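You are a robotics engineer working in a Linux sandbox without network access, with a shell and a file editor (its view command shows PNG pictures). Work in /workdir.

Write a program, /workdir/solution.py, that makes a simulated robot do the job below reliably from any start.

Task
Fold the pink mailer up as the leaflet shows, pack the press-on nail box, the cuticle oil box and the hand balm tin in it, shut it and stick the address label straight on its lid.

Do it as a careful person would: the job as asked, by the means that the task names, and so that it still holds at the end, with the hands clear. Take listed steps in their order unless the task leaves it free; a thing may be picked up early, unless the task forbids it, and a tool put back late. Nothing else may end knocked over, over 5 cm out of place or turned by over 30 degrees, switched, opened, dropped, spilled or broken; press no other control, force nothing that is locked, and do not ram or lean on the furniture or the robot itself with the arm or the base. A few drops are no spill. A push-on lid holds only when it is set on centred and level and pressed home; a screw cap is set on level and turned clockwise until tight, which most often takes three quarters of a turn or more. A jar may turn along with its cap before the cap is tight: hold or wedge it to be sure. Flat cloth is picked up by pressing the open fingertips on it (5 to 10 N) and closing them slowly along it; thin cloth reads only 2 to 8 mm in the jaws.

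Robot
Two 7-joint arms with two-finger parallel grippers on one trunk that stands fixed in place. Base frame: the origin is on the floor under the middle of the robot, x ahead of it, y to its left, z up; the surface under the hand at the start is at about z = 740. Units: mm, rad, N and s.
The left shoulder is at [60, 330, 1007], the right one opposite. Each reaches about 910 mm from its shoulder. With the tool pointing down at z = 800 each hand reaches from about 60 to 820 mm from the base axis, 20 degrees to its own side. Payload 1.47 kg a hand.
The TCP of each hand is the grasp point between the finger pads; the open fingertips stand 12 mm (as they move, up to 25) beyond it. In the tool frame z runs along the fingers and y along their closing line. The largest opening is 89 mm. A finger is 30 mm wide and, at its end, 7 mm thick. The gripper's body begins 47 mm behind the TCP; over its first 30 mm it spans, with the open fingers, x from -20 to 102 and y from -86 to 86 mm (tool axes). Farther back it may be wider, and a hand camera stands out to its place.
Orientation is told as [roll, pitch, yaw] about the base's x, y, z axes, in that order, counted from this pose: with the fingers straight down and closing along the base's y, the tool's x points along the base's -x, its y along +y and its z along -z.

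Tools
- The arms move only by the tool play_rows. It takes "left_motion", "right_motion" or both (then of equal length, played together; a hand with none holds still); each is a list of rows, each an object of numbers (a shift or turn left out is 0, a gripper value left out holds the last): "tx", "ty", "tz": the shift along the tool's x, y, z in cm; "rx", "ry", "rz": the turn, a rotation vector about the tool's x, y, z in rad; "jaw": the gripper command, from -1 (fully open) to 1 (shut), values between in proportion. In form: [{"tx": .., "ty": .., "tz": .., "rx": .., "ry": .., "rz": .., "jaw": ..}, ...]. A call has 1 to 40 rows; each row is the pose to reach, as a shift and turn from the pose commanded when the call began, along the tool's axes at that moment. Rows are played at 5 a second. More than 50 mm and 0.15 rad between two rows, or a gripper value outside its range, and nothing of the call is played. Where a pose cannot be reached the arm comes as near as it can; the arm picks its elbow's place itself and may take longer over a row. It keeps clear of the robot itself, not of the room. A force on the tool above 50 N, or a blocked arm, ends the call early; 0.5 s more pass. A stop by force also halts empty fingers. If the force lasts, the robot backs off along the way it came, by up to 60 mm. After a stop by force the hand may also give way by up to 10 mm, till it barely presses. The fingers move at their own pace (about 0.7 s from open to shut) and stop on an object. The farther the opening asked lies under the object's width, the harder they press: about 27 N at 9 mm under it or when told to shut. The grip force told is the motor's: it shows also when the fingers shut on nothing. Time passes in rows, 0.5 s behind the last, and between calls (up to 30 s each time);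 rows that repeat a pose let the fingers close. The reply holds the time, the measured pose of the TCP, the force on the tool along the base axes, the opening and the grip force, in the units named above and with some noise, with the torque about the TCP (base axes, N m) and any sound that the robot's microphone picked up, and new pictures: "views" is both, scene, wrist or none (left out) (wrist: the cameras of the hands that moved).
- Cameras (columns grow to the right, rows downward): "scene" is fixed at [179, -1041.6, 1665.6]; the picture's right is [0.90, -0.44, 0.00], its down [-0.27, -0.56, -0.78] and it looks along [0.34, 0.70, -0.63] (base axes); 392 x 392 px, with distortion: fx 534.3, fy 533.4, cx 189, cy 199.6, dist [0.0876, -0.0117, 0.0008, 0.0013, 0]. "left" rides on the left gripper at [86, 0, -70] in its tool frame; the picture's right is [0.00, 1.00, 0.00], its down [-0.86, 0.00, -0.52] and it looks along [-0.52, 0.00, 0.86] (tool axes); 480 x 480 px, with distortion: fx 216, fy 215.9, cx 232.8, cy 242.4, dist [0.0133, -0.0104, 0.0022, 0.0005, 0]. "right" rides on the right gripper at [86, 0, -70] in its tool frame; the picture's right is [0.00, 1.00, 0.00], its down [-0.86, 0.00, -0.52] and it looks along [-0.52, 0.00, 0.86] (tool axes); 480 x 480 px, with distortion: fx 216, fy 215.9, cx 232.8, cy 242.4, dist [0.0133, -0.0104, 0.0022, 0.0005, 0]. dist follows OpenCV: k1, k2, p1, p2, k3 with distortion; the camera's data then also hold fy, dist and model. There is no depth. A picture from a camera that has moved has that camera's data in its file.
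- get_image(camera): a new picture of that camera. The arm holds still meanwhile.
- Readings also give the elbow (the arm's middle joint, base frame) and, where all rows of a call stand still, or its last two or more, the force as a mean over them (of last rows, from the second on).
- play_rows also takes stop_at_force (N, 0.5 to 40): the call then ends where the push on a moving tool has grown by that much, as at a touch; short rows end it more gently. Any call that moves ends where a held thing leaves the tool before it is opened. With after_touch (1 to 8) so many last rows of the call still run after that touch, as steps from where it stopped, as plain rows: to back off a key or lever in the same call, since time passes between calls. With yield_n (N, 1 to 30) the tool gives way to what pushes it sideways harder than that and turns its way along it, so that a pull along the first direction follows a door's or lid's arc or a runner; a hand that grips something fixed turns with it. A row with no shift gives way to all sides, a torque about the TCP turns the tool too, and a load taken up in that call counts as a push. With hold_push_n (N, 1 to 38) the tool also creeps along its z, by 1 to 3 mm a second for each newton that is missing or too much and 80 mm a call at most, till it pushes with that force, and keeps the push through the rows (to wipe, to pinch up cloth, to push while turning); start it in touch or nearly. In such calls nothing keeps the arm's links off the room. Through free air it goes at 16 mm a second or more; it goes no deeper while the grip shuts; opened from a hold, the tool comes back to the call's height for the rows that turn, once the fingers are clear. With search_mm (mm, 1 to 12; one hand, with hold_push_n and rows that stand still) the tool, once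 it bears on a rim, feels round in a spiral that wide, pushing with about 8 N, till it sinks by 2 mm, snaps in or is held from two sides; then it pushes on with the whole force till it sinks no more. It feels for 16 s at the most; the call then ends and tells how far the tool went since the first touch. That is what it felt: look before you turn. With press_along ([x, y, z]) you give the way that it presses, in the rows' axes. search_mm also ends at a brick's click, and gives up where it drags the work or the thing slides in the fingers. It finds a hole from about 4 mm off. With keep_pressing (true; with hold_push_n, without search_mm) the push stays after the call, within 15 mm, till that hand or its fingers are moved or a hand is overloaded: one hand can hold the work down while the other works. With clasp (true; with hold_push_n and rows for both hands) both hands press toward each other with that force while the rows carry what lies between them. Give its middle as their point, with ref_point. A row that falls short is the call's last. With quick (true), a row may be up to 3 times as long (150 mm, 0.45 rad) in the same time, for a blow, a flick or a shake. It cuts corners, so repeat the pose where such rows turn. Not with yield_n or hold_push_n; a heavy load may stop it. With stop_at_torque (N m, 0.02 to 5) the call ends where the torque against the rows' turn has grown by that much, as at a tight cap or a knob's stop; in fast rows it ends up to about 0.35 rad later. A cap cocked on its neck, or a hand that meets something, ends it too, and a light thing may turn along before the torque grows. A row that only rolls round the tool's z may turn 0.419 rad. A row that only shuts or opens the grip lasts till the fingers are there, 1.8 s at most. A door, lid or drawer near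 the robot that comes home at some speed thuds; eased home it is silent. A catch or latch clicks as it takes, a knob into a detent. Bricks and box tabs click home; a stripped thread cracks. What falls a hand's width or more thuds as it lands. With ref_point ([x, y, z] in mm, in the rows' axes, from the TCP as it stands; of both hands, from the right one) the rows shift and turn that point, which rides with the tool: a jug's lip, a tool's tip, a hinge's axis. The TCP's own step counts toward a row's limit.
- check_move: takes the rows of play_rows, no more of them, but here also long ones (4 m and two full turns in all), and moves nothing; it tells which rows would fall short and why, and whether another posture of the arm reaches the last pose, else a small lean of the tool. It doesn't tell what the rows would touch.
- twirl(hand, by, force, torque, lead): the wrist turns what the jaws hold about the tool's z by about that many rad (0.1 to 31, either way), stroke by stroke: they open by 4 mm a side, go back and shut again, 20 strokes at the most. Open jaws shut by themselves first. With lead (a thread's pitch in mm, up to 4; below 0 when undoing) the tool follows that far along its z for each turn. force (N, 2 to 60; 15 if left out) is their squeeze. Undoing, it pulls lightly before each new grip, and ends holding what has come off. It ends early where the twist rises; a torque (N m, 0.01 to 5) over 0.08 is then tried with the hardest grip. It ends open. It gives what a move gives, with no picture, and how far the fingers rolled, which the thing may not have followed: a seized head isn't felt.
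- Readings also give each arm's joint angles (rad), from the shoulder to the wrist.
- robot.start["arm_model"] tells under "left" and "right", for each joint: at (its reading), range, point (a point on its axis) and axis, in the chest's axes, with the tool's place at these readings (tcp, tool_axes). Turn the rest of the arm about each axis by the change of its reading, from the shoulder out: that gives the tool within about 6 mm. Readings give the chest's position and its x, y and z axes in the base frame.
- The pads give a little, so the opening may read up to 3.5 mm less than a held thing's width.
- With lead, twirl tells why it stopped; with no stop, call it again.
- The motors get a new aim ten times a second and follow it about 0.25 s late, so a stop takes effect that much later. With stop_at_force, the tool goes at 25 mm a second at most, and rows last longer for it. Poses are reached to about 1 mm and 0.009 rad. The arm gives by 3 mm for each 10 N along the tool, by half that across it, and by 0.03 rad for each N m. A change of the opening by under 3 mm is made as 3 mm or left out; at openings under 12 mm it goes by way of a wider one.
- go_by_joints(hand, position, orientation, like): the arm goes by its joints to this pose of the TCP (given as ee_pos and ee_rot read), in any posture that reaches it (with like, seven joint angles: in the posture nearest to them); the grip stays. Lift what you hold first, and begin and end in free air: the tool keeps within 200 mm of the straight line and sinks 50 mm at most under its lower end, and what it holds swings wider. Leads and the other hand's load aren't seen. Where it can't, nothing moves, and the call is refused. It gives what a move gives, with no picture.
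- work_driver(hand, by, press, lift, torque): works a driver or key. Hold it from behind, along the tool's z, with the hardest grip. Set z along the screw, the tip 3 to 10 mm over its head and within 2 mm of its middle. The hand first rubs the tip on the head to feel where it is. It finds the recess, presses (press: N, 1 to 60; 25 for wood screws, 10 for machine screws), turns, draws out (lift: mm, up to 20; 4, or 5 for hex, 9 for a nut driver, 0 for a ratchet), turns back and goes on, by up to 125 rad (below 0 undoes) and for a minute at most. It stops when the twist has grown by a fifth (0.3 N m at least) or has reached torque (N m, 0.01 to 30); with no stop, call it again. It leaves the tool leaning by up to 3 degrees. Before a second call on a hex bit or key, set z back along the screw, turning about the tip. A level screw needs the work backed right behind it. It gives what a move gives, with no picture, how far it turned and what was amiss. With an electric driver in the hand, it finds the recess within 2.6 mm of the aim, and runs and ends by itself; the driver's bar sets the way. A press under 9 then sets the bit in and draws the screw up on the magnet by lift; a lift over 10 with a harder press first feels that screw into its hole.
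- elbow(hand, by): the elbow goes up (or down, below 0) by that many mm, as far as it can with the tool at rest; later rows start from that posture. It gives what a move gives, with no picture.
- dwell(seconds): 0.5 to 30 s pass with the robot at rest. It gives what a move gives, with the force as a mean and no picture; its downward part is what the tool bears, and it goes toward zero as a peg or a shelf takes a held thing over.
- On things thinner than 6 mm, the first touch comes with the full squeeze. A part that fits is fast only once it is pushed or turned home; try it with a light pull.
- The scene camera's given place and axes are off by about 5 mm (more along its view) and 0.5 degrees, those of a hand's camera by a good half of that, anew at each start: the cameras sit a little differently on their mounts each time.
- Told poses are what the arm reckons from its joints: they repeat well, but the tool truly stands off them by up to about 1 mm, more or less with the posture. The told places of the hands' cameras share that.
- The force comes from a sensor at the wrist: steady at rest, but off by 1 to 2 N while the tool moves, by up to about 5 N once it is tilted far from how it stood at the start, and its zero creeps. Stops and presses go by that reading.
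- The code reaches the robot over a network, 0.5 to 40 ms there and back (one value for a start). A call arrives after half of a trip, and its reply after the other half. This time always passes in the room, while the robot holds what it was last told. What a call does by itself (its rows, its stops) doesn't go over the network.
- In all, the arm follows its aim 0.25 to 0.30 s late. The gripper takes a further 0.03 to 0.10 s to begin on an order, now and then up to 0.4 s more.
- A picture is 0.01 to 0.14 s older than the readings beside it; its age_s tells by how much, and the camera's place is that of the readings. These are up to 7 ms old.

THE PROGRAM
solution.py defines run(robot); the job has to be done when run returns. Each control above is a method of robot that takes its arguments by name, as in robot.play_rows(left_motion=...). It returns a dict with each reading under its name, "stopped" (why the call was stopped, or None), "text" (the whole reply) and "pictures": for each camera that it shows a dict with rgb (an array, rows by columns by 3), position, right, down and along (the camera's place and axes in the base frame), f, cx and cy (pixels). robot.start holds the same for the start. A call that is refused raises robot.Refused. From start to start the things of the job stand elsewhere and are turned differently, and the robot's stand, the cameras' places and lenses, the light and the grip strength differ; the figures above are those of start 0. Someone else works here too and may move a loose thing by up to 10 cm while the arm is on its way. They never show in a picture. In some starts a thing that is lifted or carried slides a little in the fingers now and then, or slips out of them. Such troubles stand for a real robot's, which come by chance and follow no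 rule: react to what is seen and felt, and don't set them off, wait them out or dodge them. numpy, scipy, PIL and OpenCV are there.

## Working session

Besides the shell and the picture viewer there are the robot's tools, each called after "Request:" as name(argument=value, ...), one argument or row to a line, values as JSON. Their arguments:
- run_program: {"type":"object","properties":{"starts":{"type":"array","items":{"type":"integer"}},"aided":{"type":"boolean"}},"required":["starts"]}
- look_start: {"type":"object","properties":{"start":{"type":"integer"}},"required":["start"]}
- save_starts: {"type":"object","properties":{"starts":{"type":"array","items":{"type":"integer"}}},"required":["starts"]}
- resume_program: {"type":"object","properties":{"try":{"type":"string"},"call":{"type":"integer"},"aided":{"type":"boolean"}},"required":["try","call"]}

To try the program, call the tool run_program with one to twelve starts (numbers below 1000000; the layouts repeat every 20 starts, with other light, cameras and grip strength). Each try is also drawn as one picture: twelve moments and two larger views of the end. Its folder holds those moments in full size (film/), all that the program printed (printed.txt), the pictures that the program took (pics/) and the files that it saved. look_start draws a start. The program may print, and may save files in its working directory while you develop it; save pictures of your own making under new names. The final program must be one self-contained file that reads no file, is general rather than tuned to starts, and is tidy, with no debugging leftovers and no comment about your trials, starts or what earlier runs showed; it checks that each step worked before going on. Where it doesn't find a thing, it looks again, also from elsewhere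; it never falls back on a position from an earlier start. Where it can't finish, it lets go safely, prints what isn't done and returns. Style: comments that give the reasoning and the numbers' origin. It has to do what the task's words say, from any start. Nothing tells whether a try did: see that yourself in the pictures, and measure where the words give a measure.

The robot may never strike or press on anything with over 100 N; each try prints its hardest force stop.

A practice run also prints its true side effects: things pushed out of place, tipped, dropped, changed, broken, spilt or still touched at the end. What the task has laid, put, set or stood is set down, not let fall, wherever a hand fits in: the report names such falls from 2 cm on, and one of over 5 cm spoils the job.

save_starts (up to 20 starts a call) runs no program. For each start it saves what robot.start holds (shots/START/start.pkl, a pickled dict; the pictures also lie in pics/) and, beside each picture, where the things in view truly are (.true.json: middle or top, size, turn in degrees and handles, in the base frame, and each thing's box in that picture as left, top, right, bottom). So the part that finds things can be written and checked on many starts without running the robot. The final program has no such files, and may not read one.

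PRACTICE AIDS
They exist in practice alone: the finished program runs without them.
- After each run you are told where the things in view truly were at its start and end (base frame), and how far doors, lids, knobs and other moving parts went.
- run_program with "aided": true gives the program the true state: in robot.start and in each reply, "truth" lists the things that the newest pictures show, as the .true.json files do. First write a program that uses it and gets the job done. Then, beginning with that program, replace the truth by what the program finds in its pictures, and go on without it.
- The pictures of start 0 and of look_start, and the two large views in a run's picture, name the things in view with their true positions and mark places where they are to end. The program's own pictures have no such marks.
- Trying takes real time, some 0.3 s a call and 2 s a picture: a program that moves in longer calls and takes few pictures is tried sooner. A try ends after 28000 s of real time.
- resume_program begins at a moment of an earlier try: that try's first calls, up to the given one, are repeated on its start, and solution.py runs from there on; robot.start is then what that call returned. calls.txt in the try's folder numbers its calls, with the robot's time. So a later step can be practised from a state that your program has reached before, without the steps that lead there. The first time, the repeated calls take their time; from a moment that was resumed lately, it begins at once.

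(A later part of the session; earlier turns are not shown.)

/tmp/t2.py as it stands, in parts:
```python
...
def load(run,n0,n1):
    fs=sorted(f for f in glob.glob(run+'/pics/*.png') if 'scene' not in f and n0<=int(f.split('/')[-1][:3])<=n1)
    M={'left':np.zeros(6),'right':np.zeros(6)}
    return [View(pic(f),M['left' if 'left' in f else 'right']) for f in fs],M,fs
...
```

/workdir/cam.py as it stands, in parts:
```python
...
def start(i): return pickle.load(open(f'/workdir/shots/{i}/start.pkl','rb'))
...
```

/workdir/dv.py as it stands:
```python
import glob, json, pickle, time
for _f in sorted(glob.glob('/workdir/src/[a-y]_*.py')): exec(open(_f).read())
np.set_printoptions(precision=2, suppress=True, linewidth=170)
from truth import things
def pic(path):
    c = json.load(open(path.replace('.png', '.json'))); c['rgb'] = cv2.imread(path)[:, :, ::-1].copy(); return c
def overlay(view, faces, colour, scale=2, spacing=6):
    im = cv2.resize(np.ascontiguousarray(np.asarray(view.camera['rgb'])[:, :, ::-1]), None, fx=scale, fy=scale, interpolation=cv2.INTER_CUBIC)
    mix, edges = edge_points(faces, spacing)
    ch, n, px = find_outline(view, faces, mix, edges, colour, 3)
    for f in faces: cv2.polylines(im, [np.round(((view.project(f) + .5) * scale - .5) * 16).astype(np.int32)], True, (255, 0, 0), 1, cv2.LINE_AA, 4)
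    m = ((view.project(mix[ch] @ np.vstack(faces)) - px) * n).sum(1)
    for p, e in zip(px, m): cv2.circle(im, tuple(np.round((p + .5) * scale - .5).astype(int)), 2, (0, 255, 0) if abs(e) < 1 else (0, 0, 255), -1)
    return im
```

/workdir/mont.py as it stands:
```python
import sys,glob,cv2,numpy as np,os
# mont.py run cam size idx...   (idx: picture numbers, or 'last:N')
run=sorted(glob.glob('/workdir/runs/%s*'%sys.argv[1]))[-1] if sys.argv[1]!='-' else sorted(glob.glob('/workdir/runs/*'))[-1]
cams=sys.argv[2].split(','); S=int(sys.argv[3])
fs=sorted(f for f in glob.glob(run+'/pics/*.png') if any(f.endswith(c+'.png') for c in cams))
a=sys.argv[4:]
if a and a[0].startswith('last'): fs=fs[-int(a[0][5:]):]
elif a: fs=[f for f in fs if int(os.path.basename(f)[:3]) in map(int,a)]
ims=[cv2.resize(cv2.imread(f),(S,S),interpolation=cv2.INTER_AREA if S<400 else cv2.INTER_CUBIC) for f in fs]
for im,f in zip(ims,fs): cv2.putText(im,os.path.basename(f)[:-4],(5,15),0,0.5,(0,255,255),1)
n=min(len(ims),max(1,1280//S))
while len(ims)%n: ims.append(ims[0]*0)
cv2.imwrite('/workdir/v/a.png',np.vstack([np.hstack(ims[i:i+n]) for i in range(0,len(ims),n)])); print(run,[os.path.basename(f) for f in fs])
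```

View /workdir/runs/065_start16/film.png

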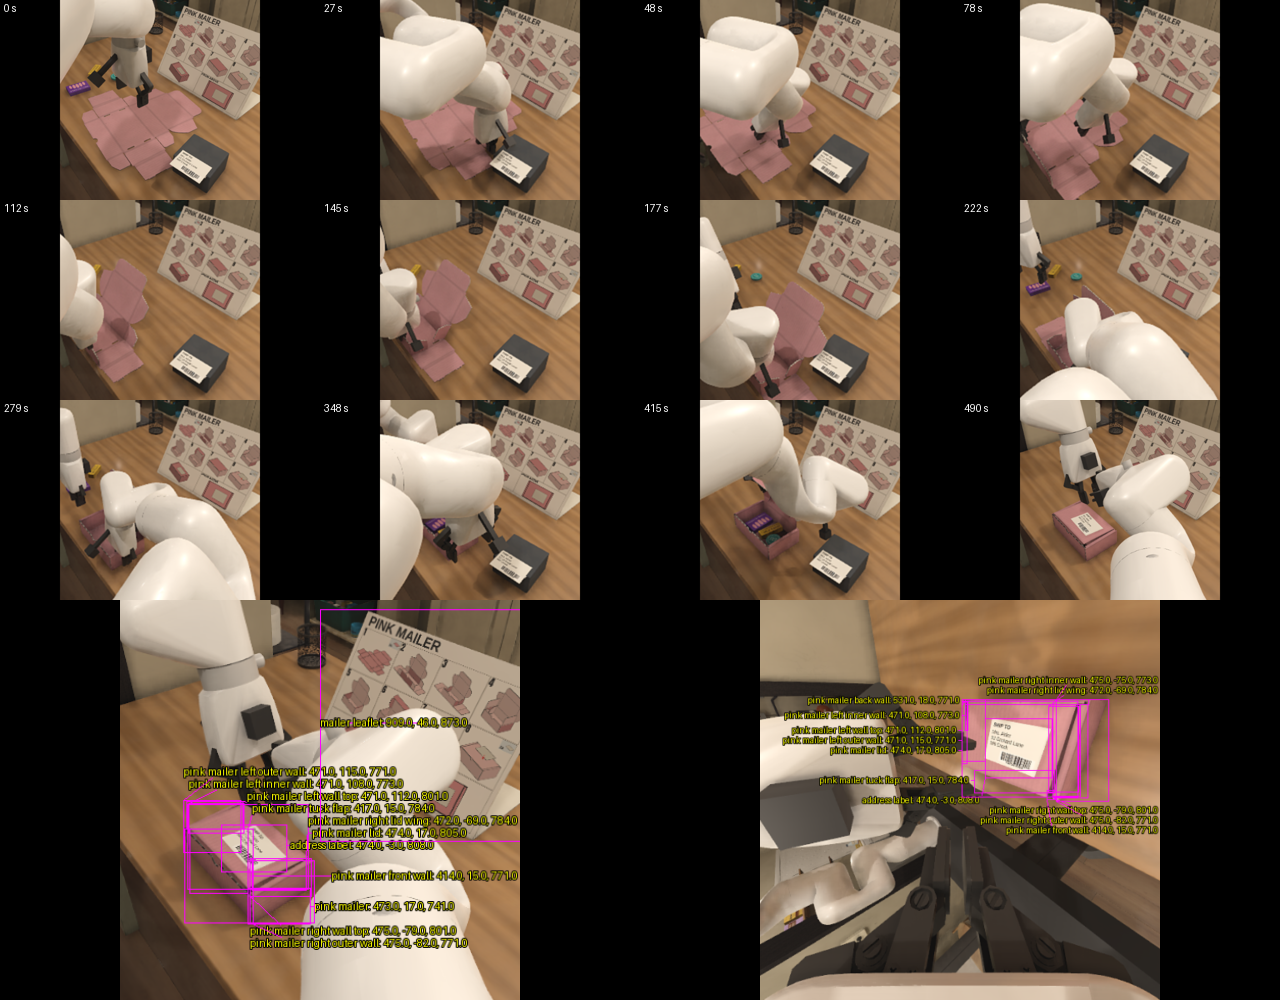

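```bash
cd /workdir; for s in 1 19 3; do python3 lc.py 065_$s "==== STEP 0" 9 | grep '^#' | sed 's/F\[[^]]*\] w[^ ]* //g' | cut -c1-200; done; python3 - <<'E'
import pickle,numpy as np
for s in range(20):
    st=pickle.load(open(f'/workdir/shots/{s}/start.pkl','rb'))
    print(s,np.degrees(st['left_joint angles']).round().astype(int),np.round(st['left_ee_pos']).astype(int),np.degrees(st['right_joint angles']).round().astype(int),np.round(st['right_ee_pos']).astype(int))
E
python3 lc.py 065_3 "==== STEP 1" 22 | grep '^#' | sed 's/F\[[^]]*\] w[^ ]* //g' | cut -c1-200
```

```text
#1 survey:601/fly t=2.7  l5r5   |l[560 30 1010] q[29 21 3 82 -1 77 -124] |r[560 -269 1010] q[120 -16 -105 103 -16 73 -136] T (591 -167 741 -109 0)
#4 survey:601/fly t=6.5  l11r11   |l[520 55 940] q[36 14 -6 104 2 62 -40] |r[521 -294 940] q[113 -1 -108 121 -1 59 -65]
#7 survey:601/fly t=9.5  l11r11   |l[480 30 1010] q[44 8 -9 101 1 72 45] |r[480 -269 1010] q[113 28 -116 119 25 75 -3]
#8 survey:601/fly t=11.1 elbow  hand=right by=200 !! right hand out of reach, approached as far as the arm can: row 1
#11 survey:601/fly t=14.0  l11r11   |l[520 30 910] q[50 19 -19 103 7 59 118] |r[521 -269 910] q[136 -5 -128 123 -4 54 101]
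#14 survey:601/fly t=15.6  l3r3   |l[560 -10 1020] q[48 28 -20 73 9 81 129] |r[560 -229 1020] q[146 -9 -131 101 -7 73 116]
#1 survey:601/fly t=9.0  l40r40   |l[530 79 1015] q[7 11 23 96 -5 73 -93] |r[531 -267 1016] q[97 -9 -85 109 -9 72 -142] T (507 -167 741 -57 0)
#2 survey:601/fly t=10.4  l4r4   |l[544 30 1010] q[10 20 27 86 -10 76 -117] |r[544 -270 1010] q[110 -13 -97 107 -14 72 -138]
#5 survey:601/fly t=13.4  l11r11   |l[504 55 940] q[15 12 18 107 -4 61 -36] |r[504 -295 940] q[101 17 -101 124 18 61 -80]
#8 survey:601/fly t=16.3  l11r11   |l[464 30 1011] q[22 5 15 104 -1 71 48] |r[464 -270 1010] q[105 44 -116 121 39 83 -14]
#9 survey:601/fly t=17.9 elbow  hand=right by=200 !! right hand out of reach, approached as far as the arm can: row 1
#12 survey:601/fly t=20.9  l11r11   |l[504 30 910] q[27 16 8 107 -2 58 126] |r[504 -270 910] q[135 1 -127 127 0 53 98]
#15 survey:601/fly t=22.3  l3r3   |l[544 -10 1020] q[30 23 7 78 -3 79 137] |r[544 -230 1020] q[141 -5 -127 105 -4 72 115]
#1 survey:601/fly t=8.7  l40r40   |l[560 175 1012] q[-122 -12 135 98 9 73 -114] |r[544 -137 1014] q[36 9 -15 98 2 73 -137] T (553 11 741 -81 0)
#2 survey:601/fly t=10.1  l4r4   |l[560 158 1010] q[-125 -13 140 98 8 73 -142] |r[560 -142 1010] q[34 12 -16 96 3 73 -137]
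#5 survey:601/fly t=13.0  l11r11   |l[520 183 940] q[-113 -6 129 116 6 60 -56] |r[520 -167 941] q[38 5 -19 116 2 59 -52]
#8 survey:601/fly t=15.9  l11r11   |l[480 158 1010] q[-110 7 135 115 -5 70 36] |r[480 -142 1010] q[39 -4 -15 114 -1 69 35]
#11 survey:601/fly t=19.1  l11r11   |l[520 158 910] q[-113 -11 131 117 10 56 103] |r[521 -142 910] q[43 9 -22 116 4 55 109]
#14 survey:601/fly t=21.2  l3r3   |l[560 119 1019] q[-117 -18 133 92 14 76 114] |r[560 -102 1020] q[43 15 -22 91 6 76 120]
0 [  51  -10  -22  115   -4   74 -149] [ 444  132 1039] [ -69   25   91  110  -26   72 -150] [ 537 -246  987]
1 [  27   -4    3  115    0   70 -150] [ 452   99 1010] [  77  -38  -43  120  -25   90 -139] [ 400 -233 1083]
2 [  66  -32  -38  124  -19   83 -145] [ 402  228 1060] [  82  -25  -50  120  -19   77 -140] [ 430 -171 1035]
3 [-105  -27   88  102   28   81  157] [ 552  346 1035] [  45  -15   -7  117   -2   77 -141] [ 382  -86 1058]
4 [  39  -16  -14  121   -4   74 -153] [ 429  174 1038] [  82  -25  -50  122  -19   76 -140] [ 430 -172 1027]
5 [-80 -14  59 106  12  81 156] [ 492  441 1073] [  25   -4    5  110    0   74 -149] [ 453  -94 1036]
6 [  36  -25  -16  125   -7   79 -157] [ 402  229 1057] [  33   -6   -4  119   -1   67 -151] [ 448 -117  996]
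7 [  82  -47  -44  122  -31   95 -134] [ 386  255 1082] [  27   -2    5  109    0   73 -148] [ 456  -78 1026]
8 [  58  -10  -28  113   -5   76 -148] [ 444  129 1047] [  80  -34  -47  125  -25   81 -138] [ 413 -210 1038]
9 [  38  -20  -15  122   -5   78 -155] [ 418  198 1055] [  59  -27  -22  122  -10   84 -139] [ 362 -149 1081]
10 [  32   -6   -3  116    0   70 -151] [ 448  114 1014] [ 110  -40  -87   98  -40   85 -152] [ 570 -332 1019]
11 [  43  -12  -15  113   -3   79 -152] [ 439  148 1068] [  81  -33  -48  124  -24   81 -138] [ 415 -204 1039]
12 [  38  -21  -16  125   -6   75 -155] [ 416  204 1036] [  83  -28  -49  119  -21   81 -139] [ 425 -184 1055]
13 [-39 -16 -17 119  -5  76 127] [ 274  668 1049] [  26   -3    6  113    0   69 -149] [ 454  -88 1006]
14 [  38  -21  -16  124   -6   76 -155] [ 416  204 1047] [  29   -5    1  114    0   72 -150] [ 450 -106 1024]
15 [  82  -51  -43  123  -32   98 -133] [ 376  270 1085] [  26   -3    5  112    0   71 -149] [ 454  -92 1017]
16 [-85 -18  68 118  18  70 156] [497 406 998] [  29    0    4  114    0   66 -147] [457 -71 985]
17 [  30  -27  -18  127   -8   79 -164] [ 408  284 1053] [  83  -19  -50  117  -15   76 -141] [ 438 -150 1037]
18 [  37  -23  -16  123   -6   79 -156] [ 410  215 1059] [  86  -22  -52  116  -17   79 -140] [ 437 -154 1050]
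19 [-49 -16  10 117   3  78 141] [ 381  569 1063] [  76  -39  -43  121  -25   90 -139] [ 396 -240 1081]
#17 push_to_edge:733/fly t=26.1  l4r4   |l[595 189 884] q[-124 -31 133 100 18 62 103] |r[649 -149 884] q[34 35 -20 84 5 63 96] T (553 11 741 -81 0)
#18 push_to_edge:733/fly t=27.6 elbow  hand=left by=200 !! left hand out of reach, approached as far as the arm can: row 1
#21 push_to_edge:737 t=29.8  l3r3   |l[595 190 768] q[-141 -36 155 105 12 45 108] |r[649 -148 768] q[33 45 -18 89 8 50 96]
#22 push_to_edge:740 t=34.3  l19r19 push=4  |l[528 216 766] q[-136 -25 152 124 9 36 100] |r[530 -126 766] q[45 29 -21 116 6 40 112] T (466 44 742 -90 0)
#23 push_to_edge:741 t=36.4  l4r4   |l[534 217 882] q[-132 -12 146 119 0 53 105] |r[531 -125 880] q[48 17 -24 111 1 56 114] T (465 44 742 -90 0)
#26 raise_front_wall:783/hover/fly t=38.7  l3   |l[446 278 948] q[-134 17 144 134 -12 61 107]
#27 raise_front_wall:783/hover/fly t=44.1  l24  
#28 pin:756/fly t=45.7  r5   |r[497 -26 808] q[34 30 -11 105 38 60 95]
#29 pin:757 t=47.2  r1   |r[497 -26 774] q[34 34 -10 105 40 57 92]
#30 pin:758/press t=49.0  r6 push=25 keepTrue  |r[498 -25 770] q[34 35 -10 104 40 57 92] T (465 45 741 -90 0)
#31 raise_front_wall:785/fly t=52.1  l9   |l[298 -15 793] q[-87 -8 150 145 -65 27 32]
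#32 raise_front_wall:787 t=61.4  l40   |l[325 -17 846] q[-88 0 149 144 -58 33 19] |r[501 -24 770] q[34 35 -9 104 40 57 92] T FW=64 (468 46 741 -90 0)
#33 raise_front_wall:789/inspect/hover/fly t=63.6  l8   |l[444 278 951] q[-100 36 117 133 -34 69 -54]
#34 raise_front_wall:789/inspect/hover/fly t=69.0  l24  
#35 raise_front_wall:789/inspect/hover/fly t=70.9  l3   |l[445 185 951] q[-126 12 148 130 -7 60 117]
#38 raise_front_wall:791/fly t=72.3  l3   |l[410 106 850] q[-116 4 144 145 29 32 93]
```

```bash
cd /workdir; cat kin.py; python3 - <<'E'
import pickle,numpy as np
st=pickle.load(open(f'/workdir/shots/0/start.pkl','rb'))
print(st['arm_model']); print(st['text'][-900:])
E
```

```text
class Arm:
    def __init__(s, start, h):
        m = start['arm_model'][h]
        C = np.array(start['chest axes'], float); c = np.array(start['chest position'], float)
        s.q0 = np.array(m['at']); s.lim = np.array(m['range'])
        s.pt = np.array(m['point']) @ C + c
        s.ax = np.array(m['axis']) @ C; s.ax /= np.linalg.norm(s.ax, axis=1)[:, None]
        s.tcp = np.array(m['tcp']) @ C + c
        s.R = Rot.from_matrix((np.array(m['tool_axes']) @ C).T).as_matrix()
        s.Kx = np.array([[[0, -a[2], a[1]], [a[2], 0, -a[0]], [-a[1], a[0], 0]] for a in s.ax]); s.K2 = s.Kx @ s.Kx
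    def fk(s, q):
        d = q - s.q0
        E = np.eye(3) + np.sin(d)[:, None, None] * s.Kx + (1 - np.cos(d))[:, None, None] * s.K2
        R = np.eye(3); t = np.zeros(3); P = np.zeros((7, 3)); A = np.zeros((7, 3))
        for i in range(7):
            P[i] = R @ s.pt[i] + t; A[i] = R @ s.ax[i]
            R = R @ E[i]; t = P[i] - R @ s.pt[i]
        return R @ s.tcp + t, R @ s.R, P, A
    def ik(s, p, Q, q, margin=0.05, it=60):
        q = np.array(q, float); lo, hi = s.lim[:, 0] + margin, s.lim[:, 1] - margin
        for k in range(it):
            p1, Q1, P, A = s.fk(q)
            e = np.r_[(p - p1) / 300, cv2.Rodrigues(Q @ Q1.T)[0].ravel()]
            if np.abs(e).max() < 3e-4: return q, True
            J = np.vstack([np.cross(A, p1 - P).T / 300, A.T])
            free = np.ones(7)
            for _ in range(3):
                Jf = J * free
                dq = Jf.T @ np.linalg.solve(Jf @ Jf.T + 2e-3 * np.eye(6), e)
                out = ((q + dq < lo) & (dq < 0) & (q < lo + 1e-3)) | ((q + dq > hi) & (dq > 0) & (q > hi - 1e-3))
                if not out.any(): break
                free[out] = 0
            q = np.clip(q + dq * min(1, 0.3 / (np.abs(dq).max() + 1e-9)), lo, hi)
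        return q, False
{'left': {'at': [0.89658, -0.17331, -0.38607, 2.00678, -0.06737, 1.29608, -2.60752], 'range': [[-3.05433, 3.05433], [-2.02458, 2.05949], [-3.05433, 3.05433], [-0.05236, 3.15905], [-3.05433, 3.05433], [-1.65806, 3.10669], [-3.05433, 3.05433]], 'point': [[60.0, 330.0, 0.0], [60.0, 330.0, 0.0], [28.5, 369.5, 288.6], [73.8, 344.4, 297.0], [378.3, 170.4, 278.5], [378.3, 170.4, 278.5], [443.7, 131.7, 181.5]], 'axis': [[0.0, 0.0, -1.0], [0.7812, 0.6243, 0.0], [0.1076, -0.1347, -0.985], [0.4922, 0.8681, -0.0649], [-0.8285, 0.49, 0.2712], [0.509, 0.8607, -0.0002], [0.0, 0.0002, 1.0]], 'slides': [False, False, False, False, False, False, False], 'tcp': [443.7, 131.6, 31.7], 'tool_axes': [[-1.0, 0.0001, 0.0], [0.0001, 1.0, -0.0002], [0.0, -0.0002, -1.0]]}, 'right': {'at': [-1.21178, 0.43424, 1.58005, 1.92039, -0.45623, 1.25821, -2.62009], 'range': [[-3.05433, 3.05433], [-2.02458, 2.05949], [-3.05433, 3.05433], [-0.05236, 3.15905], [-3.05433, 3.05433], [-1.65806, 3.10669], [-3.05433, 3.05433]], 'point': [[60.0, -330.0, 0.0], [60.0, -330.0, 0.0], [103.3, -445.4, 265.8], [152.3, -426.6, 266.0], [470.8, -283.9, 227.0], [470.8, -283.9, 227.0], [536.8, -246.0, 130.0]], 'axis': [[0.0, 0.0, 1.0], [0.9362, 0.3514, 0.0], [0.1479, -0.3939, 0.9072], [-0.3274, 0.846, 0.4207], [0.8261, 0.4724, -0.3071], [-0.496, 0.8683, 0.0016], [-0.0003, 0.0016, -1.0]], 'slides': [False, False, False, False, False, False, False], 'tcp': [536.7, -245.8, -19.8], 'tool_axes': [[-1.0, 0.0026, 0.0003], [0.0026, 1.0, 0.0016], [-0.0003, 0.0016, -1.0]]}}
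time: 0.0
left_ee_pos: [443.8, 131.5, 1038.8]
left_ee_rot: [0.0, 0.0, 0.0]
left_force: [0.0, 0.0, 0.0]
left_ft_torque: [0.0, 0.0, 0.0]
left_grip_width: 88.8
left_finger_force: 0.0
left_joint angles: [0.897, -0.173, -0.386, 2.007, -0.068, 1.297, -2.608]
left_elbow: [74.1, 344.0, 1304.1]
right_ee_pos: [536.8, -245.7, 987.2]
right_ee_rot: [0.002, 0.0, -0.004]
right_force: [0.0, 0.0, 0.0]
right_ft_torque: [0.0, 0.0, 0.0]
right_grip_width: 88.8
right_finger_force: 0.2
right_joint angles: [-1.211, 0.435, 1.58, 1.92, -0.456, 1.258, -2.62]
right_elbow: [152.1, -427.1, 1273.0]
chest position: [-0.1, 0.2, 1007.1]
chest axes: [[1.0, -0.0002, 0.0], [0.0002, 1.0, 0.0], [0.0, 0.0, 1.0]]
```

```bash
cd /workdir; python3 lc.py 065_16 "==== STEP 8" 100 | sed 's/ q\[[^]]*\]//g' | cut -c1-230
```

```text
==== STEP 8 fold the lid's flaps call 195
#196 crease_lid:1175/hover/fly t=363.5  l3   |l[446 246 951] F[0 0 0] w88.5/0 |r[403 -221 950] F[0 0 0] w88.9/0 T LBE=90 LFE=90 LIW=99 LOW=90 LWT=80 RFE=90 ROW=90 RWT=81 (477 12 741 -87 0)
#197 crease_lid:1175/hover/fly t=370.5  l32  
#198 crease_lid:1176/inspect/hover/fly t=371.6  l3   |l[451 150 951] F[0 0 0] w88.5/0
FIT pink mailer agree 687 like 0.96 [0.98, 0.94] x=477.1 y=11.4 yaw=-87.2 back=88.7 lid=-0.6 ERR [ 0.1 -0.6 -0.2]
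#201 crease_lid:1190/fly t=373.8  r6   |r[547 -142 932] F[0 0 -1] w40.6/0 T RBE=90 RIW=98
#202 crease_lid:1191 t=374.9  r2   |r[543 -78 868] F[0 0 -1] w40.6/0 T BW=89
#203 crease_lid:1192/grip t=376.9  r5   |r[543 -78 868] F[-1 0 -1] w3.1/23 T (478 12 741 -87 0)
#204 crease_lid:1197 t=377.9  l2   |l[451 151 1041] F[0 0 0] w88.5/0 T FW=89 (479 13 742 -87 0)
#205 crease_lid:1198/fly t=379.4  l4   |l[566 25 1015] F[0 1 0] w0.0/21
#206 crease_lid:1199 t=386.4  l32   |l[545 174 1029] F[0 0 0] w0.0/20 T BW=90 TF=74 (480 13 742 -88 0)
#207 fold_wing:1180/fly t=388.1  l6   |l[560 202 947] F[-2 2 -2] w0.0/20
#208 fold_wing:1182 t=393.5  l24   |l[505 191 937] F[-2 1 -2] w0.0/20 T LLW=72 (481 14 742 -88 0)
#209 fold_wing:1183/fly t=395.1  l5   |l[560 176 930] F[-2 1 -2] w40.2/0 T (481 13 742 -88 0)
#210 fold_wing:1184 t=399.5  l19   |l[533 95 880] F[-4 3 -2] w7.4/27 T LLW=172 (480 13 742 -87 0)
#211 crease_lid:1202/grip t=401.0  r4   |r[543 -78 869] F[0 0 -1] w30.0/0 T (481 12 741 -87 0)
#212 crease_lid:1203 t=402.0  r2   |r[546 -141 932] F[0 0 -2] w30.0/0 T (481 12 742 -86 0)
#213 fold_wing:1180/fly t=403.3  r1   |r[577 -172 945] F[0 0 -1] w0.0/22 T (481 12 741 -86 0)
#214 fold_wing:1182 t=408.7  r24   |r[521 -166 935] F[-1 0 -1] w0.0/22 T RLW=69 (481 11 742 -86 0)
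#215 fold_wing:1183/fly t=410.2  r5   |r[575 -146 927] F[0 0 -1] w40.2/0
#216 fold_wing:1184 t=414.6  r19   |r[541 -71 880] F[0 -5 0] w6.2/27 T RLW=172 (479 14 742 -87 0)
#217 crease_lid:1206 t=416.9  l9r9   |l[557 169 928] F[-2 1 -2] w45.6/0 |r[571 -138 927] F[0 0 -2] w46.0/0 T LLW=104 RLW=93 (485 16 741 -87 0)
==== STEP 9 shut the lid call 217
#218 shut_lid:1239/hover/fly t=418.9  l7   |l[447 246 951] F[0 1 0] w88.5/0
#219 shut_lid:1239/hover/fly t=420.9  r7   |r[468 -225 949] F[0 0 0] w88.9/0
#220 shut_lid:1241/inspect/hover/fly t=422.0  l3   |l[452 150 951] F[0 1 0] w88.9/0
FIT pink mailer agree 627 like 0.96 [0.97, 0.95] x=486.1 y=14.7 yaw=-87.4 back=89.1 lid=0.2 flap=78.0 wing-1=103.7 wing+1=103.4 ERR [ 1.1 -1.3 -0.4]
#223 shut_lid:1245 t=423.4  l2   |l[452 150 1001] F[0 0 0] w88.5/0
#224 shut_lid:1246/fly t=425.0  l5  !! left hand out of reach, approached as far as the arm can: row 5 (row 5: the arm is stretched; short by 13.0 mm and 0.052 rad) |l[533 37 985] F[0 -1 0] w53.4/0
#225 shut_lid:1248 t=430.7  l23   |l[468 24 838] F[0 1 7] w72.2/9 T BW=91 LLW=103 L=60 TF=116 (481 16 741 -88 0)
#226 shut_lid:1249 t=433.9  l11 stop_at_force=15  |l[452 23 826] F[1 2 13] w65.9/7 T LLW=104 L=81 TF=98 (478 16 741 -88 0)
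#227 shut_lid:1251 t=435.0  l3  !! stopped in row 3 (left hand): the held thing left the tool |l[448 24 832] F[0 0 0] w62.8/0 T LLW=103 L=78 TF=99 (477 17 741 -88 0)
#228 shut_lid:1251 t=435.8  l1  
#229 shut_lid:1253 t=437.3  l5   |l[451 23 839] F[-1 1 4] w0.0/22 T LLW=105 L=80 TF=98
#230 shut_lid:1254/press t=439.1  l6 push=8 keepFalse  |l[452 23 838] F[-1 2 7] w0.0/22 T FW=90 LLW=106 L=81 TF=97
#231 shut_lid:1255 t=441.1  l7   |l[451 23 844] F[0 0 0] w0.0/22 T TF=98
#232 shut_lid:1256 t=442.0  l2   |l[450 24 903] F[0 0 0] w0.0/22
#233 shut_lid:1258/inspect/hover/fly t=443.4  l4   |l[458 154 950] F[0 0 0] w88.9/0
FIT pink mailer agree 702 like 0.97 [0.98, 0.96] x=477.7 y=16.3 yaw=-88.1 lid=91.4 ERR [ 0.7 -0.7 -0.1]
==== STEP 10 stick the label on call 235
#236 stick_label:1330/hover/fly t=444.9  l3   |l[447 250 949] F[0 0 0] w88.9/0
#237 peel_label:1303/fly t=448.2  r14   |r[507 -256 959] F[0 0 -1] w23.8/0
SEARCH address label score 0.70 moved [0. 0.] ERR [-0.9 -0.2 -3. ] ([517.0, -253.0, 815.0], 0)
FIT address label agree 304 like 0.99  x=517.1 y=-253.9 yaw=-77.8 ERR [ 0.1 -0.9 -0.8] 
#239 peel_label:1308/fly t=450.5  r7   |r[501 -308 902] F[0 0 -1] w23.8/0
FIT address label agree 316 like 0.99 [0.98, 0.99] x=517.3 y=-254.1 z=816.3 yaw=-77.7 ERR [ 0.3 -1.1 -0.7] 
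#241 peel_label:1315 t=452.8  r8   |r[504 -319 815] F[-1 2 -3] w23.8/0
#242 peel_label:1316/grip t=454.5  r5   |r[503 -318 816] F[-1 1 -1] w0.4/23
#243 peel_label:1321 t=462.3  r36   |r[498 -293 884] F[0 0 -2] w0.4/22
#244 peel_label:1323 t=463.1  r1   |r[498 -294 924] F[0 0 -2] w0.4/22
#245 stick_label:1334/fly t=465.0  r6l6   |l[478 26 974] F[0 0 0] w59.7/0 |r[454 -64 879] F[-1 1 -2] w0.4/22
FIT address label agree 252 like 1.0  x=479.6 y=-1.4 yaw=-87.0 middle=26.2 free=30.4 ERR [ 0.6  4.6 -1. ] 
#247 stick_label:1348 t=466.2  r3l3   |l[478 36 897] F[-1 1 -1] w0.0/22 |r[452 -58 842] F[-1 1 -2] w0.4/22
#248 stick_label:1349 t=469.6  r14   |r[453 -57 836] F[-4 -5 15] w2.7/24 T L=82 TF=97 (480 16 741 -88 0)
#249 stick_label:1350 t=470.6  l2   |l[479 37 837] F[-3 3 10] w0.0/21 T LLW=109 TF=96
#250 stick_label:1351/press t=472.3  l6 push=10 keepTrue  |r[453 -56 835] F[-2 -3 12] w2.3/23 T LLW=112 L=83
#251 stick_label:1353/grip t=474.5  r4   |r[454 -54 839] F[0 1 -2] w8.2/0 T LLW=115 L=84 TF=95
#252 stick_label:1355 t=476.1  r5   |r[452 -83 852] F[0 1 -2] w8.2/0 T LLW=117
#253 stick_label:1356 t=477.5  r4   |l[479 36 834] F[-3 2 9] w0.0/21 |r[454 -112 1005] F[0 1 -2] w8.2/0 T LLW=118 L=85 TF=94
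#254 stick_label:1359 t=479.4  l7   |l[478 37 839] F[-1 1 -1] w0.0/21 T LLW=117 L=84 TF=95
#255 stick_label:1361 t=484.2  l21   |l[479 -27 837] F[-1 1 -1] w0.0/22 T L=83 TF=96 (480 14 741 -88 0)
#256 stick_label:1361 t=489.1  l22   |l[479 -28 837] F[-1 1 0] w35.9/1 T L=84 TF=95 (473 17 741 -89 0)
#257 stick_label:1362 t=490.3  l3   |l[478 -27 948] F[-1 1 -1] w35.9/0
FIT address label agree 156 like 0.97  x=475.2 y=-4.5 yaw=-91.5 ERR [ 1.2 -1.5  0.5] 
==== STEP 11 end call 258
```

```bash
cd /workdir; python3 lc.py 065_16 "==== STEP 7" 62 | sed 's/ q\[[^]]*\]//g' | cut -c1-200; python3 mont.py 065_start16 left 420 last:9
```

```text
==== STEP 7 pack the goods call 133
ROOM [423.   15.  740.3]
#134 slide:675 t=277.3  r5   |l[388 154 864] F[0 0 0] w30.4/0 |r[408 -80 778] F[0 0 0] w9.4/26 T FW=89 LFE=90 LOW=90 LWT=80 RBE=90 RFE=90 RIW=100 ROW=90 RWT=81 (422 15 742 -90 0)
#135 place_tray:1014/grip t=278.9  r4   |r[408 -80 778] F[0 0 0] w30.4/0 T RIW=98 (422 15 741 -90 0)
#136 place_tray:1015 t=279.9  r2   |r[409 -81 864] F[0 0 -1] w30.4/0
#137 place_tray:1016/hover/fly t=281.2  r4   |r[402 -220 950] F[0 0 0] w88.9/0 T LBE=90 LIW=99
#138 place_tray:1016/hover/fly t=288.2  r32  
#139 pack_goods:1112/inspect/hover/fly t=289.6  l4   |l[402 154 951] F[0 0 0] w88.9/0
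FIT pink mailer agree 639 like 0.99 [0.99, 0.96] x=423.0 y=14.7 yaw=-90.3 back=88.0 lid=-0.2 ERR [ 1.  -0.3 -0.3]
#142 pack_goods:1116/hover/fly t=291.1  l3   |l[404 250 951] F[0 0 0] w88.9/0
#143 locate:1042/fly t=295.7  l20   |l[469 344 877] F[0 0 0] w81.9/0
SEARCH press-on nail box score 0.76 moved [-3.  3.] ERR [-1.3  2.1 -5. ] ([463.0, 345.0, 748.0], 0)
FIT press-on nail box agree 304 like 1.0  x=463.7 y=345.6 yaw=-5.6 ERR [ 0.7  0.6 -0.6] 
#145 pick:1055/fly t=296.8  l2   |l[467 346 793] F[0 0 0] w65.9/0
#146 pick:1056 t=298.3  l1 stop_at_force=5  |l[467 345 767] F[0 1 0] w65.9/0
#147 pick:1058/grip t=300.1  l5   |l[467 345 768] F[0 0 0] w51.5/12
#148 put_in:1077 t=301.1  l2   |l[467 345 797] F[0 0 0] w51.5/12
#149 put_in:1078/fly t=305.4  l19   |l[412 273 797] F[0 1 0] w51.5/11
#150 put_in:1080 t=308.4  l8   |l[422 49 818] F[0 1 0] w51.5/12 T BW=89
SEARCH press-on nail box score 0.26 moved [-30.   0.] ERR [-30.8  -0.4  -0.3] ([426.0, 49.0, 799.0], 0)
#152 put_in:1088 t=309.2  l1   |l[452 49 809] F[0 1 0] w51.5/12 T (440 18 741 -95 0)
#153 put_in:1089 t=311.7  l1 stop_at_force=3 !! stopped in row 1 (left hand): touch |l[452 49 770] F[0 1 0] w51.5/11 T (441 18 741 -95 0)
#154 put_in:1093/grip t=314.0  l4   |l[452 48 770] F[0 1 0] w57.7/0
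#155 put_in:1094 t=315.0  l2   |l[446 49 855] F[0 0 0] w57.7/0
#156 pack_goods:1125/inspect/hover/fly t=316.4  l4   |l[403 154 950] F[0 0 0] w88.9/0
FIT pink mailer agree 576 like 0.99 [0.99, 0.97] x=442.4 y=18.7 yaw=-95.2 back=88.5 lid=-0.7 ERR [ 1.4  0.7 -0.2]
SEARCH press-on nail box score 0.32 moved [16. 28.] ERR [ 1.4 -2.3  0. ] ([457.0, 49.0, 751.0], 0)
#159 pack_goods:1116/hover/fly t=317.9  l3   |l[444 254 950] F[0 0 0] w88.9/0
#160 locate:1042/fly t=319.4  l5   |l[575 410 879] F[0 0 0] w55.8/0
SEARCH cuticle oil box score 0.86 moved [0. 0.] ERR [ 2.2 -1.2  3. ] ([575.0, 414.0, 750.0], 0)
FIT cuticle oil box agree 244 like 0.94  x=576.2 y=413.2 yaw=-143.3 ERR [ 1.2 -0.8 -0.3] 
#162 pick:1055/fly t=320.5  l2   |l[573 410 797] F[0 0 0] w39.8/0
#163 pick:1055/fly t=321.5 elbow  hand=left by=200 !! left hand out of reach, approached as far as the arm can: row 1
#164 pick:1056 t=323.2  l1 stop_at_force=5  |l[574 410 770] F[0 1 1] w39.8/0
#165 pick:1058/grip t=325.0  l5   |l[573 410 769] F[0 1 1] w26.1/12
#166 put_in:1077 t=325.9  l2   |l[573 410 799] F[0 1 0] w26.1/12
#167 put_in:1078/fly t=327.5  l5   |l[452 276 799] F[0 1 0] w26.1/13
#168 put_in:1080 t=330.1  l10   |l[442 -8 821] F[0 1 0] w26.1/13
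SEARCH cuticle oil box score 0.22 moved [-45.   3.] ERR [-45.9   4.3  -0.2] ([446.0, -8.0, 802.0], 0)
#170 put_in:1088 t=331.1  l1   |l[486 -11 812] F[0 1 0] w25.7/13 T (472 12 741 -88 0)
#171 put_in:1089 t=333.6  l1 stop_at_force=3 !! stopped in row 1 (left hand): touch |l[487 -12 772] F[0 1 0] w25.7/13 T (474 12 741 -87 0)
#172 put_in:1090 t=335.0  l4   |l[488 10 774] F[0 1 0] w25.7/13 T (476 15 741 -87 0)
#173 put_in:1091 t=336.0  l1 stop_at_force=3 !! stopped in row 1 (left hand): touch
#174 put_in:1093/grip t=337.6  l4   |l[488 10 772] F[0 1 0] w32.0/0
#175 put_in:1094 t=338.6  l2   |l[483 11 857] F[0 1 0] w32.0/0
#176 pack_goods:1125/inspect/hover/fly t=340.1  l5   |l[436 161 950] F[0 0 0] w88.9/0
FIT pink mailer agree 738 like 0.98 [0.99, 0.93] x=476.5 y=14.1 yaw=-87.4 back=88.5 lid=-0.8 ERR [ 0.5 -0.9 -0.4]
SEARCH cuticle oil box score 0.37 moved [ 22. -12.] ERR [ 6.5 -6.9 -5. ] ([492.0, 9.0, 753.0], 0)
#179 pack_goods:1116/hover/fly t=341.4  l2   |l[446 249 949] F[0 0 0] w88.9/0
#180 locate:1042/fly t=343.0  l5   |l[627 314 876] F[0 1 0] w79.6/0
SEARCH hand balm tin score 0.81 moved [0. 0.] ERR [  2.1  -0.4 -89. ] ([626.0, 315.0, 749.0], 0)
FIT hand balm tin agree 168 like 0.96  x=628.3 y=316.2 yaw=0.6 ERR [  2.3   1.2 -88.4] 
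#182 pick:1055/fly t=344.1  l2   |l[626 314 793] F[0 1 0] w63.6/0
#183 pick:1056 t=345.8  l1 stop_at_force=5  |l[626 315 766] F[0 0 0] w63.6/0
#184 pick:1058/grip t=347.7  l5   |l[626 314 766] F[0 1 0] w49.5/16
#185 put_in:1077 t=348.7  l2   |l[626 314 797] F[0 1 0] w49.5/16
#186 put_in:1078/fly t=351.0  l5   |l[455 271 797] F[0 1 0] w49.5/16
#187 put_in:1080 t=353.5  l9   |l[477 -34 818] F[0 1 0] w49.5/17
SEARCH hand balm tin score 0.25 moved [0. 3.] ERR [  0.6   6.2 -63.4] ([478.0, -35.0, 800.0], 0)
#189 put_in:1088 t=355.2  l1   |l[476 -37 810] F[0 1 0] w49.5/17
#190 put_in:1089 t=357.6  l1 stop_at_force=3 !! stopped in row 1 (left hand): touch |l[475 -37 771] F[0 1 0] w49.5/16 T (476 14 741 -87 0)
#191 put_in:1093/grip t=359.2  l4   |l[475 -37 772] F[0 1 0] w55.8/0 T (477 12 741 -87 0)
/workdir/runs/065_start16 ['210_left.png', '214_left.png', '222_left.png', '228_left.png', '234_left.png', '258_left.png', '272_left.png', '285_left.png', '298_left.png']
```

View /workdir/v/a.png

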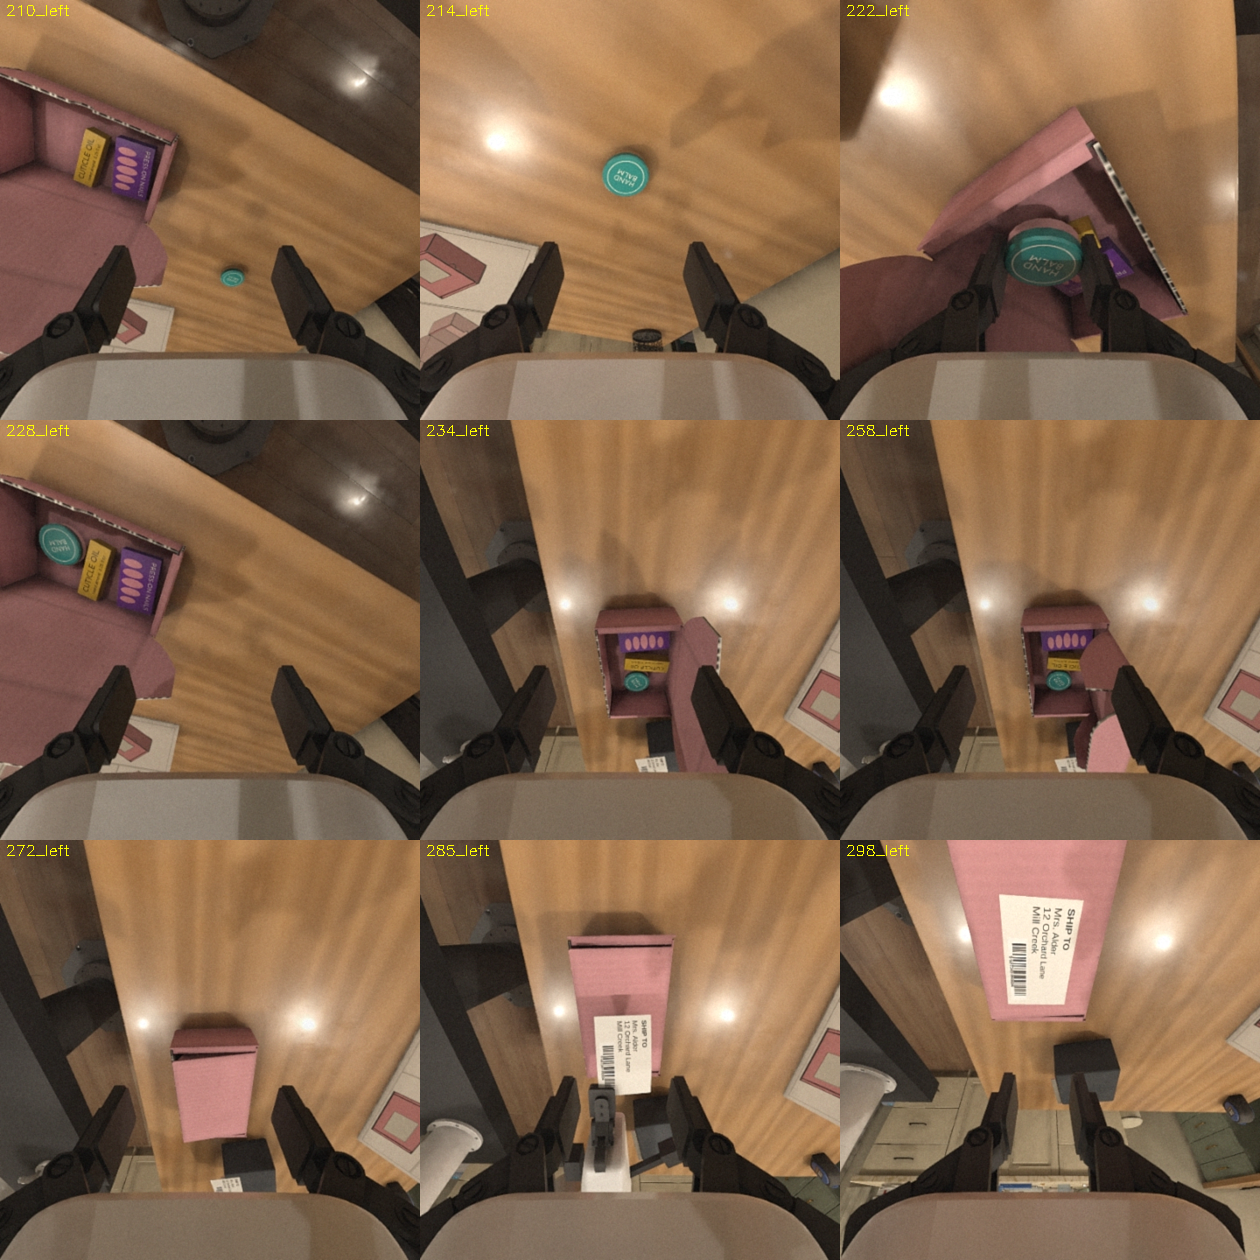

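```bash
cd /workdir; grep -h -B3 -A2 "go_by_joints" runs/05[0-4]*/log.txt | cut -c1-260 | head -40; grep -h -B1 -A1 go_by runs/05[0-4]*/calls.txt | cut -c1-200 | head -20; cat /tmp/sub.py; cat /tmp/t5.py; cat geo.py
```

```text
1 3.8 s go_by_joints
2 5.0 s play_rows
--
1 5.8 s go_by_joints
2 6.8 s play_rows
--
1 5.8 s go_by_joints
2 6.8 s play_rows
--
1 5.8 s go_by_joints
2 6.8 s play_rows
def sub(f,a,b,n=1):
    f='/workdir/src/'+f if '/' not in f else f
    s=open(f).read(); assert s.count(a)>=1,(f,a); assert n==0 or s.count(a)==n,(f,a,s.count(a)); open(f,'w').write(s.replace(a,b))
def cut(f,a,b,new):
    """replace from the start of a up to (not including) b"""
    f='/workdir/src/'+f; s=open(f).read(); i=s.index(a); j=s.index(b,i+1) if b else len(s); open(f,'w').write(s[:i]+new+s[j:])
exec(open('/workdir/dv.py').read())
EJ=json.load(open('edges.json'))
for i in range(20):
    T=things(i); b=Bench.__new__(Bench); t=T['pink mailer']
    b.mailer={**FLAT,'x':t['centre'][0],'y':t['centre'][1],'z':740,'yaw':t['yaw']}; b.edge=EJ[str(i)]
    b.things={g:dict(x=T[g.name]['centre'][0],y=T[g.name]['centre'][1],z=815.3 if g is LABEL else 740,yaw=T[g.name]['yaw']) for g in GOODS+(LABEL,)}
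    G=[]; t0=time.time()
    def go(F): G.append(F); b.mailer.update(x=F.origin[0],y=F.origin[1],yaw=-90)
    go(b.roomiest(BLANK, [b.edge + 84], (0, b.mailer["y"])))
    x = np.clip(400, b.edge - 40, b.edge + 20)
    go(b.roomiest(BLANK, [x], (x, np.clip(b.mailer["y"], -60, 20)), tall=[(-223, 223, 60, 165)]))
    go(place_for_ears(b,RIGHT)); go(place_for_ears(b,LEFT))
    go(b.roomiest([(-100, 223, -60, 60)], tray_xs(b), (450, 40),tall=[(0, 370, -130, 45)], low=[(0, 255, -60, 60)]))
    go(b.roomiest([(-100, 100, -60, 60)], tray_xs(b), (450, -60),tall=[(0, 400, -70, 20), (0, 190, -100, 90)], low=[(-270, 100, -130, 130)]))
    f=lambda F:'(%3d %4d)'%tuple(F.origin[:2])
    print('%2d E%d M(%d %4d %4d)'%(i,b.edge,*t['centre'][:2],t['yaw']),*map(f,G),'%.1f'%(time.time()-t0))
a=Arms.__new__(Arms); a.shoulder={LEFT:vec(60,330,1007)}
p=a.eased(LEFT,tips_at((705,-26,743),aim((0,.12,-1),Y),0)); print(p, np.linalg.norm(p.backed(247).p-a.shoulder[LEFT]))
# offline collision model, all in the mailer frame (u,v,w), table top w=0
TH=2.6
def H(axis,pt,deg):
    R=rot(axis,deg); pt=np.array(pt,float); A=np.eye(4); A[:3,:3]=R; A[:3,3]=pt-R@pt; return A
def panels(a):
    g=lambda k:a.get(k,0); h=TH/2; out={}
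    out['base']=(np.eye(4),[(-98.2,-59),(98.2,-59),(98.2,59),(-98.2,59)])
    F=H(-X,(0,-59,h),g('FW')); Bk=H(X,(0,59,h),g('BW')); Ld=Bk@H(X,(0,118,h),g('L')); Tk=Ld@H(X,(0,232,h),g('TF'))
    out['FW']=(F,[(-94.8,-117.6),(94.8,-117.6),(94.8,-59),(-94.8,-59)])
    out['BW']=(Bk,[(-94.8,59),(94.8,59),(94.8,118),(-94.8,118)])
    out['L']=(Ld,[(-87.5,118),(87.5,118),(87.5,232),(-87.5,232)])
    out['TF']=(Tk,[(-82,232),(82,232),(82,268),(77,279),(66,284),(-66,284),(-77,279),(-82,268)])
    for s,n in ((1,'R'),(-1,'L')):
        m=lambda P:[(s*u,v) for u,v in P]
        O=H(-s*Y,(s*98.2,0,h),g(n+'OW')); Tp=O@H(-s*Y,(s*157.3,0,h),g(n+'WT')); I=Tp@H(-s*Y,(s*164.1,0,h),g(n+'IW'))
        out[n+'OW']=(O,m([(98.2,-59),(157.3,-59),(157.3,59),(98.2,59)]))
        out[n+'WT']=(Tp,m([(157.3,-55.5),(164.1,-55.5),(164.1,55.5),(157.3,55.5)]))
        out[n+'IW']=(I,m([(164.1,-55.5),(221.5,-52.5),(221.5,52.5),(164.1,55.5)]))
        ear=[(94.8,61.2),(146,61.2),(149,64),(149,99.5),(124,113),(94.8,115.5)]
        out[n+'FE']=(F@H(-s*Y,(s*94.8,0,h),g(n+'FE')),m([(u,-v) for u,v in ear]))
        out[n+'BE']=(Bk@H(-s*Y,(s*94.8,0,h),g(n+'BE')),m(ear))
        out[n+'LW']=(Ld@H(-s*Y,(s*87.5,0,h),g(n+'LW')),m([(87.5,120),(100,124),(114,134),(126,149),(135,168),(135,207),(87.5,224)]))
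    return out
def hand_boxes(w):
    t=tipz(w); B=[]
    def box(n,lo,hi,R=np.eye(3)): lo,hi=np.array(lo,float),np.array(hi,float); B.append((n,(lo+hi)/2,np.abs(hi-lo)/2,R))
    def bar(n,a,b,hx,hy):
        a,b=np.array([0,*a],float),np.array([0,*b],float); d=b-a; L=np.linalg.norm(d); d/=L
        B.append((n,(a+b)/2,np.array([hx,hy,L/2]),np.c_[X,np.cross(d,X),d]))
    for s,n in ((1,'+'),(-1,'-')):
        y=w/2
        box('pad'+n,(-15,s*y,t-38),(15,s*(y+6),t)); box('rib'+n,(-8,s*(y+6),t-42),(8,s*(y+12.6),t-7.5))
        bar('link'+n,(s*(y+8),t-41),(s*(y+24),t-59),13,6); bar('knuckle'+n,(s*(y+20),t-58),(s*(y+44-w*0.08),t-68),10,7)
        bar('inner'+n,(s*(y+9),t-44),(s*18,-55),13,6); bar('outer'+n,(s*(y+42-w*0.08),t-68),(s*40,-95),8,7)
    box('palm',(-22,-50,-47),(22,50,-65)); box('body',(-30,-54,-65),(30,54,-150)); box('wrist',(-42,-42,-150),(42,42,-290))
    box('xbox',(-58,-20,-80),(-28,20,-130)); box('cam',(66,-16,-52),(106,16,-92)); box('camarm',(30,-6,-80),(80,6,-125))
    return B
def box_pts(c,h,R,step=5):
    g=[np.linspace(-x,x,max(2,int(2*x/step)+2)) for x in h]
    P=np.stack(np.meshgrid(*g,indexing='ij'),-1).reshape(-1,3)
    P=P[(np.abs(np.abs(P)-h)<1e-6).any(1)]
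    return P@R.T+c
_hp={}
def hand_pts(w):
    k=round(w)
    if k not in _hp:
        Ps=[];ns=[]
        for n,c,h,R in hand_boxes(k):
            P=box_pts(c,h,R,2.5 if n[:3] in('pad','rib') else 5 if h.max()<30 else 9); Ps.append(P); ns+=[n]*len(P)
        _hp[k]=(np.vstack(Ps),np.array(ns))
    return _hp[k]
def sd_box(P,c,h,R):
    d=np.abs((P-c)@R)-h; return np.linalg.norm(np.maximum(d,0),axis=1)+np.minimum(d.max(1),0)
def sd_panel(P,A,poly):
    q=(P-A[:3,3])@A[:3,:3]; poly=np.array(poly,float); e=np.roll(poly,-1,0)-poly; n=np.c_[e[:,1],-e[:,0]]; n/=np.linalg.norm(n,axis=1)[:,None]
    if ((poly.mean(0)-poly[0])@n[0])>0: n=-n
    d=np.c_[(q[:,:2]@n.T-(poly*n).sum(1)).max(1),np.abs(q[:,2]-TH/2)-TH/2]
    return np.linalg.norm(np.maximum(d,0),axis=1)+np.minimum(d.max(1),0)
def clear(pose,a=None,other=None,edge=-1e4,within=8,base=np.eye(4)):
    p,Q,w=pose; P,ns=hand_pts(w); P=P@Q.T+p; res=[]
    def add(n,d):
        i=d.argmin()
        if d[i]<(within if n!='hand' else 40): res.append((round(float(d[i]),1),n,str(ns[i])))
    add('table',sd_box(P,np.array([0,edge+1e4,-15]),np.array([1e4,1e4,15]),np.eye(3)) if edge>-1e4 else P[:,2])
    if a is not None:
        for n,(A,poly) in panels(a).items(): add(n,sd_panel(P,base@A,poly))
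    if other is not None:
        p2,Q2,w2=other; add('hand',np.min([sd_box(P,Q2@c+p2,h,Q2@R) for n,c,h,R in hand_boxes(w2)],0))
    return ' '.join('%s/%s:%s'%(n,k,d) for d,n,k in sorted(res))
def draw(a,poses,views=((-70,25),(-20,25)),s=1.1,size=520,edge=None,ctr=(0,20,70),base=np.eye(4)):
    faces=[]
    for n,(A,poly) in panels(a).items():
        A=base@A; faces.append((np.array([[u,v,TH/2] for u,v in poly])@A[:3,:3].T+A[:3,3],(190,170,250)))
    for k,(p,Q,w) in enumerate(poses):
        for n,c,h,R in hand_boxes(w):
            for ax in range(3):
                for sg in(-1,1):
                    i,j=[x for x in range(3) if x!=ax]; F=np.zeros((4,3)); F[:,ax]=sg*h[ax]; F[:,i]=np.array([-1,1,1,-1])*h[i]; F[:,j]=np.array([-1,-1,1,1])*h[j]
                    faces.append(((F@R.T+c)@Q.T+p,(90,90,90) if n not in('palm','body','wrist') else [(240,220,200),(200,240,210)][k%2]))
    out=[]
    for az,el in views:
        d=np.array([np.cos(np.radians(az))*np.cos(np.radians(el)),np.sin(np.radians(az))*np.cos(np.radians(el)),np.sin(np.radians(el))]); r=np.cross(Z,d); r/=np.linalg.norm(r); up=np.cross(d,r)
        im=np.full((size,size,3),255,np.uint8); zb=np.full((size,size),-1e9); yy,xx=np.mgrid[:size,:size]
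        for F,col in faces:
            F=F-ctr; q=np.c_[F@r*s+size/2,size/2-F@up*s]; z=F@d; m=np.zeros((size,size),np.uint8); cv2.fillPoly(m,[q.round().astype(np.int32)],1); cv2.polylines(m,[q.round().astype(np.int32)],True,2)
            k=np.linalg.lstsq(np.c_[q,np.ones(len(q))],z,rcond=None)[0]; zz=np.clip(k[0]*xx+k[1]*yy+k[2],z.min(),z.max())+(m==2)*1.0; vis=(m>0)&(zz>zb); zb[vis]=zz[vis]; im[vis]=col; im[vis&(m==2)]=0
        out.append(im)
    return np.hstack(out)
```

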